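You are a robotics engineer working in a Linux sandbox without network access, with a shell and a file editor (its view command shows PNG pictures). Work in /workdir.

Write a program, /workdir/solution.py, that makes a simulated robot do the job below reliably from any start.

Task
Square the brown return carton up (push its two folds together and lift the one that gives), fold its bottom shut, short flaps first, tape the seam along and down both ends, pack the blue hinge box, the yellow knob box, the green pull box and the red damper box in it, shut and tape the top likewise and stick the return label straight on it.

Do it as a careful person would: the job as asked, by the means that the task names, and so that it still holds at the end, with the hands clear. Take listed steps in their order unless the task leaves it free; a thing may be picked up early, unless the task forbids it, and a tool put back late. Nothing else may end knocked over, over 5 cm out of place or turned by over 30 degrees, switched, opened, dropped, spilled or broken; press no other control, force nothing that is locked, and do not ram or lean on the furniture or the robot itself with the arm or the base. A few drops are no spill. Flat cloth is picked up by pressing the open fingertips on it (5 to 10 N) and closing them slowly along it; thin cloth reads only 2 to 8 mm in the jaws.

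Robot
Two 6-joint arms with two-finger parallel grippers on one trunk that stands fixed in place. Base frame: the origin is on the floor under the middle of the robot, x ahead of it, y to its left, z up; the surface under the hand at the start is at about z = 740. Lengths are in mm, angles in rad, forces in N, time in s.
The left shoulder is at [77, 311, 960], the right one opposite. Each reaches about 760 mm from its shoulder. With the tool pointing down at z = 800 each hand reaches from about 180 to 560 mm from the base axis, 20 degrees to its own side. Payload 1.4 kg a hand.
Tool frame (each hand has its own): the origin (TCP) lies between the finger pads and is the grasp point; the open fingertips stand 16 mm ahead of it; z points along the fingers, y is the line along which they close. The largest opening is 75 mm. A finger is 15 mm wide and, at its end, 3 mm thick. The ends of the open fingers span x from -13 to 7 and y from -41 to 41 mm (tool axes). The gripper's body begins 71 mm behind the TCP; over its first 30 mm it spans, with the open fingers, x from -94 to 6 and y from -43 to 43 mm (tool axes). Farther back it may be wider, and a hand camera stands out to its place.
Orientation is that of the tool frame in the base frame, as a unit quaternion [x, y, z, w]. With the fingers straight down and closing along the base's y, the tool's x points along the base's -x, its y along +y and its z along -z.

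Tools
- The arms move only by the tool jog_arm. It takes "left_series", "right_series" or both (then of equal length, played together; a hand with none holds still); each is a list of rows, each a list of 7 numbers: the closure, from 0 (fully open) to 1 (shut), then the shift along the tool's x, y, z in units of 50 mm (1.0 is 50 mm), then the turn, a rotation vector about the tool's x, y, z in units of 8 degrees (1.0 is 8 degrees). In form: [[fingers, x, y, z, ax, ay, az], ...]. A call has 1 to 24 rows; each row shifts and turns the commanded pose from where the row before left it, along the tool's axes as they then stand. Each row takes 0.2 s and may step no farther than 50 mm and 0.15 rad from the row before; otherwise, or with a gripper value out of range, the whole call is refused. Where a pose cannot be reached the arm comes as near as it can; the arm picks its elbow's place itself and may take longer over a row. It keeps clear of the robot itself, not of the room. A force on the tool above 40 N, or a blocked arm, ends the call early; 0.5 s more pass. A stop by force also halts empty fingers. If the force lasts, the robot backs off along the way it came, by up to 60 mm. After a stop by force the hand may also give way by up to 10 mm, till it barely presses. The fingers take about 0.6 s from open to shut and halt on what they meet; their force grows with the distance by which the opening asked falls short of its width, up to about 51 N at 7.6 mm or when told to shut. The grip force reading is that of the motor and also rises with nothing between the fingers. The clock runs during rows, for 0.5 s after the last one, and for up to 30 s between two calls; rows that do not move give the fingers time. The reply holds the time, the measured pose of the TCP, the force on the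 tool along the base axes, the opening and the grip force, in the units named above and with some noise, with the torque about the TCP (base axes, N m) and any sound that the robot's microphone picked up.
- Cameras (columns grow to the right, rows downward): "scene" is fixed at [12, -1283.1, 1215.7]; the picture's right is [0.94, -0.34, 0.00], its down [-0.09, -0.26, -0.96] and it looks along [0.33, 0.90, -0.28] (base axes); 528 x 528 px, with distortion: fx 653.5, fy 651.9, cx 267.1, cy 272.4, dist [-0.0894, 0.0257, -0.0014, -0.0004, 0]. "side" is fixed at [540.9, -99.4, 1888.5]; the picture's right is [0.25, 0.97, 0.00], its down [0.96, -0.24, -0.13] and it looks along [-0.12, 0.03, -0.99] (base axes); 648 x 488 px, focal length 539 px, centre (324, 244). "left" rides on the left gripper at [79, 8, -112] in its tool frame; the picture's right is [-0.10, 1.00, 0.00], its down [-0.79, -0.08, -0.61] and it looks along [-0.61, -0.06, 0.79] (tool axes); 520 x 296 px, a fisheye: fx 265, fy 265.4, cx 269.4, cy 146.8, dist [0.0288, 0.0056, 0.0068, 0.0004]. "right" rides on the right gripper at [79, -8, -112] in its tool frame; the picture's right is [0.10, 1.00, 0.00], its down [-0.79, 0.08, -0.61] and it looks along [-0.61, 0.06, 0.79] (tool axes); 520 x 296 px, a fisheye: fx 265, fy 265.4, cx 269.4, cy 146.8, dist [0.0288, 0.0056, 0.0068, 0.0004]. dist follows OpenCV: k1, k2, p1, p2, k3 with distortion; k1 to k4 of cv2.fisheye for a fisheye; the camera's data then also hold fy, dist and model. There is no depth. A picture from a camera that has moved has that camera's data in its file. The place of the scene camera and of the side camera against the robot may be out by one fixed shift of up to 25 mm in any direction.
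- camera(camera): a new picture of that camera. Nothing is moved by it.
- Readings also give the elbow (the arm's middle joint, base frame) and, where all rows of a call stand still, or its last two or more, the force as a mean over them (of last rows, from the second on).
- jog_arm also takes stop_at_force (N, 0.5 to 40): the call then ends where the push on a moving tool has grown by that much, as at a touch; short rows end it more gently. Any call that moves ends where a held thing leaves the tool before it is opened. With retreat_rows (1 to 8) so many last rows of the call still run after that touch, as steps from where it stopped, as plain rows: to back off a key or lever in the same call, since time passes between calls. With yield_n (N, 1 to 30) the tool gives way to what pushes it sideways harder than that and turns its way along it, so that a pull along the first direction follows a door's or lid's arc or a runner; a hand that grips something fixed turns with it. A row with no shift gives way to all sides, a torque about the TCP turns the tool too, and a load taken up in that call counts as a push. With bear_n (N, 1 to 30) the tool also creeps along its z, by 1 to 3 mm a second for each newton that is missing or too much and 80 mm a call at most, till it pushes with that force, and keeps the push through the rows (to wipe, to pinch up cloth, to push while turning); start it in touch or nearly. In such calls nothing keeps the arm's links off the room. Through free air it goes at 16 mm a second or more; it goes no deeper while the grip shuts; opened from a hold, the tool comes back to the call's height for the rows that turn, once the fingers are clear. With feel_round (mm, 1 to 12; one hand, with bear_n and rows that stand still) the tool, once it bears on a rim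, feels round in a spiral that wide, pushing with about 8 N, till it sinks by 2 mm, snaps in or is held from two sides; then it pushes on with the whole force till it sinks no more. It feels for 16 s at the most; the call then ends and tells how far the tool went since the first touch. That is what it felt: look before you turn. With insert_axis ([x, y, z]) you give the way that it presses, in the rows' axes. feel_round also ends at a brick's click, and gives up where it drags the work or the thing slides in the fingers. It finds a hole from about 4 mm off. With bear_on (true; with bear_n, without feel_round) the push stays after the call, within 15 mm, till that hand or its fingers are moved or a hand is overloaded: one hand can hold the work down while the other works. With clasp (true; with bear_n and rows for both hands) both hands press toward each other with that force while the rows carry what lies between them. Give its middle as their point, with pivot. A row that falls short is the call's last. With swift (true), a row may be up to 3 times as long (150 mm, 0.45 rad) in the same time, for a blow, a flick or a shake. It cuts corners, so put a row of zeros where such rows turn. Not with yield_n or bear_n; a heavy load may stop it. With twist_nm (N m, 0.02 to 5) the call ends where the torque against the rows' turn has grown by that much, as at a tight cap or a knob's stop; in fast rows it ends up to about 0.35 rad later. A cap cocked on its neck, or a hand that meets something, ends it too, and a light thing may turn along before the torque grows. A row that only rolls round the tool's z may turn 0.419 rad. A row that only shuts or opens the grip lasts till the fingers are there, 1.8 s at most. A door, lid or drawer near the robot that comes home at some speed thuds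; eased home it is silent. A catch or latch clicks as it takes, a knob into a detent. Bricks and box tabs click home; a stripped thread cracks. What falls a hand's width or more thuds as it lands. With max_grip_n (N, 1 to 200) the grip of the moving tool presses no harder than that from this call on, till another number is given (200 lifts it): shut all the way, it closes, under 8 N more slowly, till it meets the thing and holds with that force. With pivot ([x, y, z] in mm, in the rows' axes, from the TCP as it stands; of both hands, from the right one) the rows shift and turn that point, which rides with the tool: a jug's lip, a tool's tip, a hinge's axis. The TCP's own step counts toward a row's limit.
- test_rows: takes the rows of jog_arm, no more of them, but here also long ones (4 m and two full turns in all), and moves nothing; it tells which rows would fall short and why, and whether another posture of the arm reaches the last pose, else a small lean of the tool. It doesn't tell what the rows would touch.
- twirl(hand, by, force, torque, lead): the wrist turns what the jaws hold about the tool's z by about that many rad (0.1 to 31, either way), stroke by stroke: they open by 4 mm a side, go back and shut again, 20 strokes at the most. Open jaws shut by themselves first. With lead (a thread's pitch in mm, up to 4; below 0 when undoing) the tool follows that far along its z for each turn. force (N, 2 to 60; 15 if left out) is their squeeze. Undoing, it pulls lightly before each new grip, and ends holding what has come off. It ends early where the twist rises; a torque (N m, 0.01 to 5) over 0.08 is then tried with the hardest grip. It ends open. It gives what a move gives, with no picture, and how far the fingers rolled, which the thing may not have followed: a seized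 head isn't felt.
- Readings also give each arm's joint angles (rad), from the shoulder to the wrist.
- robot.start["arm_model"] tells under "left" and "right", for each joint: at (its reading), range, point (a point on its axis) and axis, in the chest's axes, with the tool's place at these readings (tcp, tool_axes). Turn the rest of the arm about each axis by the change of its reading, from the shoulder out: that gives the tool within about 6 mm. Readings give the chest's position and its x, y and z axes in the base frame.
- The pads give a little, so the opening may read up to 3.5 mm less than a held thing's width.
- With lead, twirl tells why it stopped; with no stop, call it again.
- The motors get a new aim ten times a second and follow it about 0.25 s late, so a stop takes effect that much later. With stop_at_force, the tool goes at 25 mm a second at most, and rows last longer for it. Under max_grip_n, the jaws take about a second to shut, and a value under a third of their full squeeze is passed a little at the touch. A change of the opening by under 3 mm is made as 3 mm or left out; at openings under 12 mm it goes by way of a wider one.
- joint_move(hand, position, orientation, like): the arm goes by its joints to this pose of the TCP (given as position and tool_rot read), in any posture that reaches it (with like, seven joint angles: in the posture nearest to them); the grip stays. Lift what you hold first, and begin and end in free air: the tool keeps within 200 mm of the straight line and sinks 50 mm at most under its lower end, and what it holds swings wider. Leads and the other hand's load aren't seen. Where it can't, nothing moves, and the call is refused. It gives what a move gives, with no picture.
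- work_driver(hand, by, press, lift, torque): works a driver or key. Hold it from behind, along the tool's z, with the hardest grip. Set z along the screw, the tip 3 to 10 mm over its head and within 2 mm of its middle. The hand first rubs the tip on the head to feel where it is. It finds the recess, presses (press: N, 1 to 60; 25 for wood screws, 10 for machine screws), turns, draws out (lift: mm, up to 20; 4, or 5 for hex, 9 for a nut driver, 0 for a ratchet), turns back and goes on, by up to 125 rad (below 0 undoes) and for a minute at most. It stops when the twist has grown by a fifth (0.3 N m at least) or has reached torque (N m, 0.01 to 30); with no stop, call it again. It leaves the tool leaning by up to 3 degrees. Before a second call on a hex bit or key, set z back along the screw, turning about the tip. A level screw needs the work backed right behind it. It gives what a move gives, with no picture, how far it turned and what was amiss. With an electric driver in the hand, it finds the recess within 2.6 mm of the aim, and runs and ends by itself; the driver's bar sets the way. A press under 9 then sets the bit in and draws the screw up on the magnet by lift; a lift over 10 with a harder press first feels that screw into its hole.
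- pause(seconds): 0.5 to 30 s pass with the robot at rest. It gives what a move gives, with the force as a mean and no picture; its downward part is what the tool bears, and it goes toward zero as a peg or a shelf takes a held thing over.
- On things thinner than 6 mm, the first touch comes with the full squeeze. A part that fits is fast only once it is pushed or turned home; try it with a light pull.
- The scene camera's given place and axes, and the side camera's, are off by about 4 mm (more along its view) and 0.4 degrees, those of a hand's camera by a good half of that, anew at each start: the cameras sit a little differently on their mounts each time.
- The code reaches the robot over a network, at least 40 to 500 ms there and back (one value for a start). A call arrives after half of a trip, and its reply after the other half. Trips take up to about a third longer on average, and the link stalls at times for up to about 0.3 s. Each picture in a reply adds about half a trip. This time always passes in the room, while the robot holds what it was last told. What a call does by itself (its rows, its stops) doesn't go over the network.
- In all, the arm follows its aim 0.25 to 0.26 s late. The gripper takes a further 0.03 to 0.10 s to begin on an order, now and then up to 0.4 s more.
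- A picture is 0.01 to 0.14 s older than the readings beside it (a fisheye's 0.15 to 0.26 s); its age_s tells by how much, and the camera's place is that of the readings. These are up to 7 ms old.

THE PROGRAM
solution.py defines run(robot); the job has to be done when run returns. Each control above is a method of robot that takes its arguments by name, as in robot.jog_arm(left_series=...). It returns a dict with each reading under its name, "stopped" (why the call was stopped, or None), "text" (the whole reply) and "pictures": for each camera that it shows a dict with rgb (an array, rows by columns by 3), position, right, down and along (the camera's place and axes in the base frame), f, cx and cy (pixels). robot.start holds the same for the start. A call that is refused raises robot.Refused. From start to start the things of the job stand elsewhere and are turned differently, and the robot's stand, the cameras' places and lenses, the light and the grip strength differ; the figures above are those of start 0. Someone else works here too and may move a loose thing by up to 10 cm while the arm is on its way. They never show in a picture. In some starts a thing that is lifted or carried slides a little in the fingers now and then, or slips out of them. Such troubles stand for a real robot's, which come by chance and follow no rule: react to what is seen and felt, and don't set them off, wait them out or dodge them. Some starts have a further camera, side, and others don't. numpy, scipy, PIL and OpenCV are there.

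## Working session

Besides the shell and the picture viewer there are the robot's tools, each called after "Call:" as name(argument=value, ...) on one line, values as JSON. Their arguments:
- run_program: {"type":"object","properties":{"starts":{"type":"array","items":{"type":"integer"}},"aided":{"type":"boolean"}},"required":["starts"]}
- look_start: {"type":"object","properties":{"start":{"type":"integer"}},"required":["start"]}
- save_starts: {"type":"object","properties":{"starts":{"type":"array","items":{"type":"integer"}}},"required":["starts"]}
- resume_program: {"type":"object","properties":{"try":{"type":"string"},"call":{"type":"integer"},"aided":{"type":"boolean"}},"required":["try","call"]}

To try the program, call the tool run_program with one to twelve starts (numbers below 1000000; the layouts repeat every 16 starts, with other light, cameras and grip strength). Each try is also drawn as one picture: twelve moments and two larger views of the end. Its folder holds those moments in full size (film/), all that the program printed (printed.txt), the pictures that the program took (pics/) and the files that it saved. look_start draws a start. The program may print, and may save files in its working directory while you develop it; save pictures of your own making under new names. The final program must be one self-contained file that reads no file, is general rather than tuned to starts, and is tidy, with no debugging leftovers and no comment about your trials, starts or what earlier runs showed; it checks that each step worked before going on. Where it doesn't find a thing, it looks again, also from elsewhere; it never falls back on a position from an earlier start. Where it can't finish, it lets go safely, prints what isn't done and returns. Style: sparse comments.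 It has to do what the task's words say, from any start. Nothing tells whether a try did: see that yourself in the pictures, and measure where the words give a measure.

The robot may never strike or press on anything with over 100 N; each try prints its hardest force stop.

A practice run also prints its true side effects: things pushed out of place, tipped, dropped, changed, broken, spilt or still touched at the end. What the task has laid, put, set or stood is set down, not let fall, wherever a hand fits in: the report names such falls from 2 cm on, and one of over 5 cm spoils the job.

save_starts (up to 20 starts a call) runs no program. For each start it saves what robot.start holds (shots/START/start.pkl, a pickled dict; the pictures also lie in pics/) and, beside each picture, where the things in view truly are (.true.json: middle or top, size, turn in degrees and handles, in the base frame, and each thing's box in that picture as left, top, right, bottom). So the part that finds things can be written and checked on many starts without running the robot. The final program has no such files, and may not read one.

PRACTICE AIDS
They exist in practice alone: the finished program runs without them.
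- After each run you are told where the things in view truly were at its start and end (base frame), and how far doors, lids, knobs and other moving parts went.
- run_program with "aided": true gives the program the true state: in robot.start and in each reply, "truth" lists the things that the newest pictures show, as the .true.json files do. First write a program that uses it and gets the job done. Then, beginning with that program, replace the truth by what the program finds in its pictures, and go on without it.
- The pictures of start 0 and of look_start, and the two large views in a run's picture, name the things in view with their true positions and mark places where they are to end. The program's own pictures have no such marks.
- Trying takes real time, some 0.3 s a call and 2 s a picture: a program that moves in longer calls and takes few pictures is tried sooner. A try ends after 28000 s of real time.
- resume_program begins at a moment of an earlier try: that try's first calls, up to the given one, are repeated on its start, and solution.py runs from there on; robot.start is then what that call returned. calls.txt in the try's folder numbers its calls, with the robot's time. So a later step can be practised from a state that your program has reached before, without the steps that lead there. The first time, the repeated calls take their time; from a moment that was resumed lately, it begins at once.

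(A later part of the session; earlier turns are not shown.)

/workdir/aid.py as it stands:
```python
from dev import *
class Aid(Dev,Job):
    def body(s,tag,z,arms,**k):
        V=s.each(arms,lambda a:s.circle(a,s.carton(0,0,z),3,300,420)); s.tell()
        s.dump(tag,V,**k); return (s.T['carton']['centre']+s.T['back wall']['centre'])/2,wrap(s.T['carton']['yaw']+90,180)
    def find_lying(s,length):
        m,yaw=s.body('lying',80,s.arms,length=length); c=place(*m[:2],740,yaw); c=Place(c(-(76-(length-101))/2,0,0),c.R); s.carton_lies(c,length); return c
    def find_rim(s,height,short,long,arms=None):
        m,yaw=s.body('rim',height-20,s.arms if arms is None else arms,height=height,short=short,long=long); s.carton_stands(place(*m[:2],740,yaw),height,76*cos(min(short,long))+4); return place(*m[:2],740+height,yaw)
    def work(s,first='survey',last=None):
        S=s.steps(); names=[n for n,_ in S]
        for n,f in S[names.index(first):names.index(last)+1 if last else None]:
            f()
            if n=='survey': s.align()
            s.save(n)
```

```bash
cd /workdir && wc -l src/*.py dev.py aid.py mock.py && ls
```

```text
  168 src/a_geom.py
  149 src/b_arm.py
  164 src/c_rig.py
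  264 src/d_sight.py
   84 src/e_things.py
  177 src/g_eyes.py
  296 src/h_job.py
  131 src/i_tape.py
  147 src/j_pack.py
   22 src/m_work.py
   66 dev.py
   15 aid.py
   55 mock.py
 1738 total
__pycache__
aid.py
cal.py
cal2.py
cal3.py
cal4.py
crop.py
dev.py
dry.py
exp_flip2.py
exp_long.py
exp_over.py
exp_square.py
exp_stand.py
exp_tape1.py
exp_tape2.py
flaplib.py
fliplib.py
fr.py
gunlib.py
la
lay.py
lib.py
lib0.py
ll
mk.py
mm
mock.py
ov.py
pics
prog.py
runs
sheet.py
shots
solution.py
src
start0
sv.py
t.py
t2.py
t3.py
t4.py
t5.py
t6.py
t7.py
t8.py
t9.py
tr.py
v
```

```bash
cd /workdir && cat src/a_geom.py src/b_arm.py src/c_rig.py
```

```text
"""Sets up, packs, tapes and labels the return carton. Lengths in mm, angles in degrees unless they are joints."""
import re
from collections import namedtuple
from functools import cached_property
from heapq import heappop, heappush
from itertools import combinations, islice, product

import cv2
import numpy as np
from scipy.sparse import csr_matrix
from scipy.spatial.distance import cdist
from scipy.spatial.transform import Rotation

X, Y, Z = np.eye(3)
NONE = np.zeros(3)
rad, deg, norm = np.radians, np.degrees, np.linalg.norm


class Trouble(Exception):
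    """A step did not go as planned."""


# ---------------------------------------------------------------- geometry

def vec(*a):
    return np.array(a, float)


def unit(v):
    return v / (norm(v, axis=-1, keepdims=True) + 1e-12)


def sin(a):
    return np.sin(rad(a))


def cos(a):
    return np.cos(rad(a))


def wrap(a, period=360):
    return (a + period / 2) % period - period / 2


def heading(v):
    return deg(np.arctan2(v[1], v[0]))


def spin(v):
    return Rotation.from_rotvec(v).as_matrix()


def turn(axis, angle):
    return spin(axis * rad(angle))


def rotvec(R):
    return Rotation.from_matrix(R).as_rotvec()


def frame(z, x):
    z = unit(z)
    x = unit(x - z * (z @ x))
    return np.c_[x, np.cross(z, x), z]


def down(yaw=0, lean=0, side=0):
    """Fingers down; lean tips them toward yaw, side to the left of it."""
    return turn(Z, yaw) @ turn(X, side) @ turn(Y, -lean) @ np.diag([-1., 1, -1])


class Place(namedtuple('Place', 'p R')):
    """A frame; calling it turns own coordinates into base coordinates."""

    def __call__(self, *a):
        return self.p + np.asarray(a[0] if len(a) == 1 else a, float) @ self.R.T

    def local(self, points):
        return (points - self.p) @ self.R

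    def block(self, low, high):
        low, high = vec(*low), vec(*high)
        return Place(self((low + high) / 2), self.R), (high - low) / 2

    @property
    def yaw(self):
        return heading(self.R[:, 0])


def place(x, y, z, yaw=0):
    return Place(vec(x, y, z), turn(Z, yaw))


def distance(points, block):
    middle, half = block
    d = np.abs(middle.local(points)) - half
    return norm(np.maximum(d, 0), axis=-1) + np.minimum(d.max(-1), 0)


class Aim(namedtuple('Aim', 'point R at force torque', defaults=(NONE, NONE, NONE))):
    """The tool's point `at` is to be at `point` and exert `force` there."""

    @property
    def tcp(self):
        return self.point - self.R @ self.at

    def by(self, shift):
        return self._replace(point=self.point + shift)

    def back(self, way):
        return self.by(-way * self.R[:, 2])

    def push(self, force, torque=NONE):
        return self._replace(force=force, torque=torque)

    def about(self, at):
        lever = self.R @ (self.at - at)
        return Aim(self.point - lever, self.R, at, self.force, self.torque + np.cross(lever, self.force) / 1000)


def between(a, b, step, swing, n=0):
    a = a.about(b.at)
    r = rotvec(b.R @ a.R.T)
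    n = n or int(max(norm(b.point - a.point) / step, deg(norm(r)) / swing, norm(b.force - a.force) / 2) - 1e-6) + 1
    return [Aim(a.point + t * (b.point - a.point), spin(t * r) @ a.R, b.at, a.force + t * (b.force - a.force),
                a.torque + t * (b.torque - a.torque)) for t in np.arange(1, n + 1) / n]


def shortest(nodes, scale, clear):
    """A way from the first node to the second; scale turns their units into checked steps."""
    cost = cdist(nodes * scale, nodes * scale) + 2
    queue, reached = [(0, 0, [0, 0])], set()
    for _ in range(4000):
        if not queue:
            break
        _, length, path = heappop(queue)
        a, b = path[-2:]
        if b in reached or not clear(np.linspace(nodes[a], nodes[b], int(cost[a, b]))).all():
            continue
        if b == 1:
            return nodes[path[1:]]
        reached.add(b)
        for c in set(range(len(nodes))) - reached:
            heappush(queue, (length + cost[b, c] + cost[c, 1], length + cost[b, c], path + [c]))
    return None


def ramp(*rows, step):
    """Rows filled in so that no column changes by more than its step."""
    rows = vec(*rows)
    return [row for a, b in zip(rows, rows[1:])
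            for row in np.linspace(a, b, int(np.max(np.abs(b - a) / step) - 1e-6) + 2)[1:]]


def choose(options, rate, enough, least, what):
    """The first option that is good enough, or else the best."""
    best, mark = None, least
    for option in options:
        value = rate(option)
        if value >= enough:
            return option
        if value > mark:
            best, mark = option, value
    if best is None:
        raise Trouble(f'no room or reach {what}')
    return best


# ---------------------------------------------------------------- the arms

UPPER, FORE, WRIST, CRANK = 264, 252.2, 74.1, rad(13.76)
ROLL_POINT = vec(-44, 0, -166.3)
RANGE = rad(vec([-148, 173], [-88, 118], [2, 175], [-88, 88], [2, 178], [-118, 118]))
STIFFNESS = vec(80, 80, 80, 10, 10, 10)
BACKLASH = rad(vec(.25, .45, .52, .45, .45, .43))
FLEX = rad(vec(0, .04, .04, .33, .6, 0))
TIP = vec(0, 0, 15)
OPENING = 75
FINGER_ENDS = range(9, 15)
TABLE = 740

Chain = namedtuple('Chain', 'p R points axes')


class Arm:
    def __init__(self, name, reading):
        self.name, self.sign = name, 1 if name == 'left' else -1
        self.base = vec(*reading['chest position']) + vec(60, 300 * self.sign, 0)
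        self.lens = vec(79, 8 * self.sign, -112)
        self.closure, self.adrift, self.pull = 0., False, NONE
        self.tune(np.zeros(21))
        self.hold()
        self.read(reading)
        self.rebase()

    def tune(self, faults):
        self.faults = faults
        self.offset, self.mount, self.optics, tilt, shift = np.split(faults, (6, 12, 16, 18))
        self.seat = Place(self.base + shift, spin(np.r_[tilt, 0]))

    def hold(self, weight=0, centre=NONE, balls=()):
        self.weight, self.centre, self.balls = weight, centre, np.reshape(balls, (-1, 4))

    def read(self, reading):
        key = self.name + '_'
        self.told = Place(vec(*reading[key + 'position']), Rotation.from_quat(reading[key + 'tool_rot']).as_matrix())
        self.told_q = vec(*reading[key + 'joint angles'])[[0, 1, 3, 4, 5, 6]]
        if self.name == 'left':
            self.told_q = self.told_q * vec(-1, 1, 1, 1, -1, -1) + vec(0, 0, 0, 0, np.pi, 0)
        self.opening, self.force = reading[key + 'opening'], vec(*reading[key + 'wrist_force'])

    def rebase(self):
        self.sent, self.aim, self.aim_q, self.play = self.told, Aim(*self.pose), self.q, np.zeros(6)

    def chain(self, q, told=False):
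        seat = Place(self.base, np.eye(3)) if told else self.seat
        q, (ahead, left, up) = np.moveaxis(q, -1, 0)[..., None], seat.R.T
        out, across = np.cos(q[0]) * ahead + np.sin(q[0]) * left, np.cos(q[0]) * left - np.sin(q[0]) * ahead
        upper, fore, wrist = (np.sin(a) * out + np.cos(a) * up for a in (q[1], q[1] + q[2] - CRANK, q[1] + q[2] + q[3]))
        points = np.cumsum([seat.p + 0 * out, 20 * out, UPPER * upper, FORE * fore, WRIST * wrist, 0 * out], 0)
        below = np.cross(across, wrist)
        z, flank = np.sin(q[4]) * wrist + np.cos(q[4]) * across, np.sin(q[4]) * across - np.cos(q[4]) * wrist
        R = np.stack([np.cos(q[5]) * below + np.sin(q[5]) * flank, np.cos(q[5]) * flank - np.sin(q[5]) * below, z], -1)
        axes = np.stack([up + 0 * out, across, across, across, below, z], -2)
        return Chain(points[5] - R @ ROLL_POINT, R, np.moveaxis(points, 0, -2), axes)

    def joints(self, aim):
        w = self.seat.local(aim.tcp + aim.R @ ROLL_POINT)
        q0 = np.arctan2(w[1], w[0])
        c, s = np.cos(q0), np.sin(q0)
        L = vec([c, s, 0], [-s, c, 0], [0, 0, 1]) @ self.seat.R.T @ aim.R
        pitch = np.arctan2(-L[2, 2], L[0, 2])
        out, up = np.hypot(w[0], w[1]) - 20 - WRIST * np.cos(pitch), w[2] + WRIST * np.sin(pitch)
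        d = np.hypot(out, up)
        lift, bend = np.arccos(np.clip([(d ** 2 + UPPER ** 2 - FORE ** 2) / (2 * d * UPPER),
                                        (d ** 2 - UPPER ** 2 - FORE ** 2) / (2 * UPPER * FORE)], -1, 1))
        q1, q2 = np.arctan2(out, up) - lift, bend + CRANK
        below = vec(-np.sin(pitch), 0, -np.cos(pitch)) @ L
        return vec(q0, q1, q2, wrap(pitch + np.pi / 2 - q1 - q2, 2 * np.pi), np.arccos(np.clip(L[1, 2], -1, 1)),
                   np.arctan2(-below[1], below[0]))

    def leeway(self, q):
        """Degrees left to a joint's end, a straight elbow or a locked wrist."""
        q = q - self.offset
        limits = RANGE + rad(vec([0, 0], [0, 0], [20, 0], [0, 0], [6, -6], [0, 0]))
        return deg(np.minimum(q - limits[:, 0], limits[:, 1] - q)).min(-1)

    def reach(self, *aims):
        return min(self.leeway(self.joints(a)) for a in aims)

    def levers(self, chain, point):
        return np.cross(chain.axes, point - chain.points)

    def bearing(self, chain):
        return self.levers(chain, chain.p + chain.R @ self.centre)[:, 2] * self.weight / 1000

    def error(self, q):
        """True joint angles minus the motors' readings."""
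        c = self.chain(q)
        links = [((c.points[1] + c.points[2]) / 2, 13.7, 1), ((c.points[2] + c.points[3]) / 2, 9.8, 2),
                 (c.points[4], 4.9, 3), (c.p + c.R @ vec(-45, 0, -100), 8.8, 5)]
        own = sum(self.levers(c, p)[:, 2] * weight * (np.arange(6) <= last) for p, weight, last in links) / 1000
        return self.offset - FLEX * (own + self.bearing(c))

    @property
    def q(self):
        return self.told_q + self.error(self.told_q)

    @property
    def pose(self):
        told, true = self.chain(self.told_q, True), self.chain(self.q)
        return Place(self.told.p + true.p - told.p, true.R @ told.R.T @ self.told.R)

    def command(self, aim):
        """The motors' pose that brings the soft, slack arm to aim."""
        q = self.joints(aim)
        change = q - self.aim_q
        most = np.maximum(1, np.abs(self.play) - np.abs(change) / rad(3))
        self.play = np.clip(self.play + change / rad(.25), -most, most)
        self.aim, self.aim_q = aim, q
        c = self.chain(q)
        torque = self.levers(c, aim.point) @ aim.force / 1000 + c.axes @ aim.torque + self.bearing(c)
        q = q - self.error(q) + torque / STIFFNESS + BACKLASH * self.play
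        return Place(*self.chain(np.clip(q, RANGE[:, 0] + .005, RANGE[:, 1] - .005), True)[:2])

    def compliance(self, point):
        levers = self.levers(self.chain(self.aim_q), point)
        return levers.T @ (levers / STIFFNESS[:, None]) / 1000

    def tipped(self, aim, angle):
        """The aim with the tool tipped away from the shoulder, which spares the wrist."""
        return aim._replace(R=turn(turn(Z, heading(aim.point - self.base)) @ Y, -angle) @ aim.R)

    def gaze(self, target, way, R):
        """The aim that has target that far from the camera, in the free part of its picture."""
        return Aim(target, R, self.lens + way * vec(-.45, -.045 * self.sign, .89))

    def body(self, q, closure=None):
        """Centres and radii of balls that cover the arm and what it holds."""
        gap = OPENING / 2 * (1 - (self.closure if closure is None else closure))
        finger = [(0, 2, 10, 6), (-3, 3, -4, 10), (-10, 4, -24, 15), (-8, 6, -52, 15), (-34, 6, -52, 18)]
        hand = [(x, s * min(gap + y, 44 - r), z, r) for x, y, z, r in finger for s in (-1, 1)]
        hand += [(x, y, -92, 22) for x in (-15, -44, -73) for y in (-30, 0, 30)]
        hand += [(-44, 0, -128, 38), (-44, 0, -170, 42), (15, 0, -122, 14), (45, 0, -124, 14), (*self.lens - 9 * Z, 22)]
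        hand = np.vstack([hand, self.balls])
        c = self.chain(q)
        shoulder, elbow, wrist = (c.points[..., i, :] for i in (1, 2, 3))
        fore = unit(wrist - elbow)
        top = np.cross(fore, c.axes[..., 1, :])
        links = [(shoulder + t * (elbow - shoulder), r) for t, r in ((.4, 36), (.7, 36), (1, 48))]
        links += [(elbow + a * fore + b * top, r) for a, b, r in ((10, 55, 48), (80, 40, 40), (135, 28, 32),
                                                                  (190, 15, 36), (FORE, 0, 42))]
        links += [(c.points[..., 4, :] - a * c.axes[..., 4, :], r) for a, r in ((0, 42), (60, 38))]
        centres = c.p[..., None, :] + hand[:, :3] @ np.swapaxes(c.R, -1, -2)
        return np.concatenate([np.stack([p for p, _ in links], -2), centres], -2), np.r_[[r for _, r in links], hand[:, 3]]


class Rig:
    """Moves the arms in true coordinates, round what is known of the room."""

    def __init__(self, robot):
        self.robot = robot
        self.arms = self.left, self.right = Arm('left', robot.start), Arm('right', robot.start)
        self.random = np.random.default_rng(0)
        chest = place(*robot.start['chest position'])
        self.room = {'robot': [chest.block((-150, -440, -190), (160, 440, -102)),
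                               chest.block((-85, -40, -100), (-5, 40, 700))],
                     'table': [chest.block((160, -900, -400), (1200, 900, TABLE - chest.p[2]))]}

    def other(self, arm):
        return self.right if arm is self.left else self.left

    def call(self, control, **args):
        try:
            reply = getattr(self.robot, control)(**args)
        except self.robot.Refused as refusal:
            raise Trouble(f'{control} was refused: {refusal}')
        if 'left_position' in reply:
            for arm in self.arms:
                arm.read(reply)
        return reply

    def wait(self, seconds):
        self.call('pause', seconds=seconds)

    def play(self, paths, **options):
        """Runs one list of aims for each arm in step with each other."""
        goals = [{arm: arm.command(path[min(i, len(path) - 1)]) for arm, path in paths.items()}
                 for i in range(max(map(len, paths.values())))]
        before = {arm: arm.sent for arm in self.arms}
        while goals:
            series, owed = {arm.name + '_series': [] for arm in goals[0]}, []
            while goals and len(owed) < 24:
                owed.append(goals)
                steps = {arm: np.r_[arm.sent.local(to.p) / 50, deg(rotvec(arm.sent.R.T @ to.R)) / 8]
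                         for arm, to in goals[0].items()}
                n = int(max(max(norm(step[:3]) / .98, norm(step[3:]) / 1.06) for step in steps.values())) + 1
                for arm, step in steps.items():
                    series[arm.name + '_series'].append([arm.closure, *(step / n).tolist()])
                    arm.sent = Place(arm.sent(step[:3] * 50 / n), arm.sent.R @ spin(rad(step[3:] * 8 / n)))
                goals = goals[n == 1:]
            reply = self.call('jog_arm', **series, **options)
            for arm in self.arms:
                if reply['stopped'] or any(k.startswith(arm.name) and 'out of reach' in k for k in reply):
                    arm.sent, arm.adrift = arm.told, True
            if reply['stopped']:
                let_go = re.search(r'row (\d+) \((\w+) hand\): the held thing left', reply['stopped'])
                if let_go and getattr(self, let_go[2]).closure < .9:
                    goals = [{**before, **goal} for goal in owed[int(let_go[1]) - 1]]
                    continue
                for arm in self.arms:
                    arm.rebase()
                raise Trouble(reply['stopped'])

    def move(self, paths, step=40, swing=7.5, **options):
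        """Straight lines through the aims; several arms reach their aims together."""
        rows = {arm: [] for arm in paths}
        for i in range(max(map(len, paths.values()))):
            legs = {arm: between((rows[arm] or [arm.aim])[-1], path[min(i, len(path) - 1)], step, swing)
                    for arm, path in paths.items()}
            n = max(map(len, legs.values()))
            for arm, leg in legs.items():
                rows[arm] += between((rows[arm] or [arm.aim])[-1], leg[-1], step, swing, n)
        self.play(rows, **options)

    def go(self, arm, *aims, **options):
        self.move({arm: aims}, **options)

    def grip(self, arm, closure, force=200):
        arm.closure = closure
        self.play({arm: [arm.aim]}, max_grip_n=force)

    def miss(self, arm):
        return arm.aim.point - arm.pose(arm.aim.at)

    def settle(self, *arms):
        """Takes up the joints' slack in free air."""
        for _ in range(2):
            off = [arm for arm in arms if norm(self.miss(arm)) > 1.2]
            for arm in off:
                e = arm.aim_q - arm.q
                more = np.where(e * arm.play > 0, arm.play + e / BACKLASH, np.sign(e) * .8)
                arm.play = np.clip(np.where(np.abs(e) < rad(.08), arm.play, more), -4, 4)
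            if off:
                self.play({arm: [arm.aim] for arm in off})

    def follow(self, paths, free=False, gain=.6, most=12):
        """Aim by aim, with a pull that grows against the miss; if free, only across the aim's force."""
        for i in range(max(map(len, paths.values()))):
            aims = {arm: path[min(i, len(path) - 1)] for arm, path in paths.items()}
            across = {arm: np.linalg.svd([aim.force])[2][1:] if free and aim.force.any() else np.eye(3)
                      for arm, aim in aims.items()}
            pull = {arm: axes.T @ axes @ arm.pull for arm, axes in across.items()}
            self.play({arm: [aim.push(aim.force + pull[arm], aim.torque)] for arm, aim in aims.items()})
            for arm, axes in across.items():
                give = axes @ arm.compliance(arm.aim.point) @ axes.T + .3 * np.eye(len(axes))
                force = pull[arm] + gain * axes.T @ np.linalg.solve(give, axes @ self.miss(arm))
                arm.pull = force * min(1, most / (norm(force) + 1e-9))

    def gaps(self, arm, q, closure=None, skip=(), partner=None):
        """Room left between each ball of the arm and each obstacle; partner lists the other arm's aims."""
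        centres, radii = arm.body(q, closure)
        gaps = [distance(centres, block) for name, blocks in self.room.items() if name not in skip for block in blocks]
        shoulder = norm(centres - arm.base, axis=-1) - 65
        shoulder[..., :2] = 1000
        gaps.append(shoulder)
        other = self.other(arm)
        for posture in [other.q] if partner is None else map(other.joints, partner):
            balls, size = other.body(posture)
            gaps.append((cdist(centres.reshape(-1, 3), balls) - size).min(1).reshape(centres.shape[:-1]))
        return np.stack(gaps, -1) - radii[:, None]

    def ease(self, arm, aims, closure=None, skip=(), partner=(), tips=True):
        """Above 0 where all aims are in reach and clear; larger is more comfortable."""
        q = np.array([arm.joints(aim) for aim in aims])
        leeway = arm.leeway(q).min()
        if leeway < 0:
            return leeway - 100
        gaps = self.gaps(arm, q, closure, skip, partner)
        return min(2 * leeway, (gaps if tips else np.delete(gaps, FINGER_ENDS, 1)).min())

    def route(self, arm, goal, skip):
        ends = np.array([arm.q, goal])
        for margin, count in ((22, 0), (22, 120), (8, 300)):
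            need = self.gaps(arm, ends, skip=skip).min(0)
            need = np.minimum(need, np.r_[[margin] * (need.shape[1] - 1), margin + 25]) - 3

            def clear(q):
                return (self.gaps(arm, q, skip=skip) > need).all((-1, -2))

            nodes = [arm.joints(Aim(*arm.chain(q)[:2]).back(back).by(up * Z))
                     for q in ends for back, up in product((0, 50, 110), (0, 60, 140))]
            spread = self.random.choice([.1, .25, .5], (count, 1)) * vec(1, .7, .7, 1.2, 1.2, 1)
            mixed = ends[0] + np.clip(self.random.uniform(-.4, 1.4, (count, 1)), 0, 1) * (goal - ends[0])
            nodes = np.vstack([nodes, mixed + spread * self.random.normal(size=(count, 6))])
            nodes = np.vstack([ends, nodes[(arm.leeway(nodes) > 2) & clear(nodes)]])
            path = shortest(nodes, vec(2, 2, 1.5, 1, 1, .7) / .07, clear)
            if path is not None:
                return path
        raise Trouble(f'the {arm.name} arm finds no free way')

    def travel(self, arm, aim, closure=None, skip=(), pace=1.):
        """Through free air to aim, by whatever way is clear."""
        if arm.reach(aim) < -2:
            raise Trouble(f'a place is out of the {arm.name} arm\'s reach')
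        if arm.adrift:
            self.call('joint_move', hand=arm.name, position=arm.told.p.tolist(),
                      orientation=Rotation.from_matrix(arm.told.R).as_quat().tolist())
            arm.rebase()
            arm.adrift = False
        arm.closure, arm.pull = arm.closure if closure is None else closure, NONE
        path, rows = self.route(arm, arm.joints(aim), skip), []
        for a, b in zip(path, path[1:]):
            c = arm.chain(np.linspace(a, b, 21))
            rate = max(norm(np.diff(c.p, axis=0), axis=1).max() / 46,
                       norm(np.diff(c.R, axis=0), axis=(1, 2)).max() / .195, np.abs(b - a).max() / 5)
            c = arm.chain(np.linspace(a, b, int(20 * rate / pace) + 2))
            rows += [Aim(p, R) for p, R in zip(c.p, c.R)][0 if rows else 1:]
        self.play({arm: rows[:-1] + [aim]})
```

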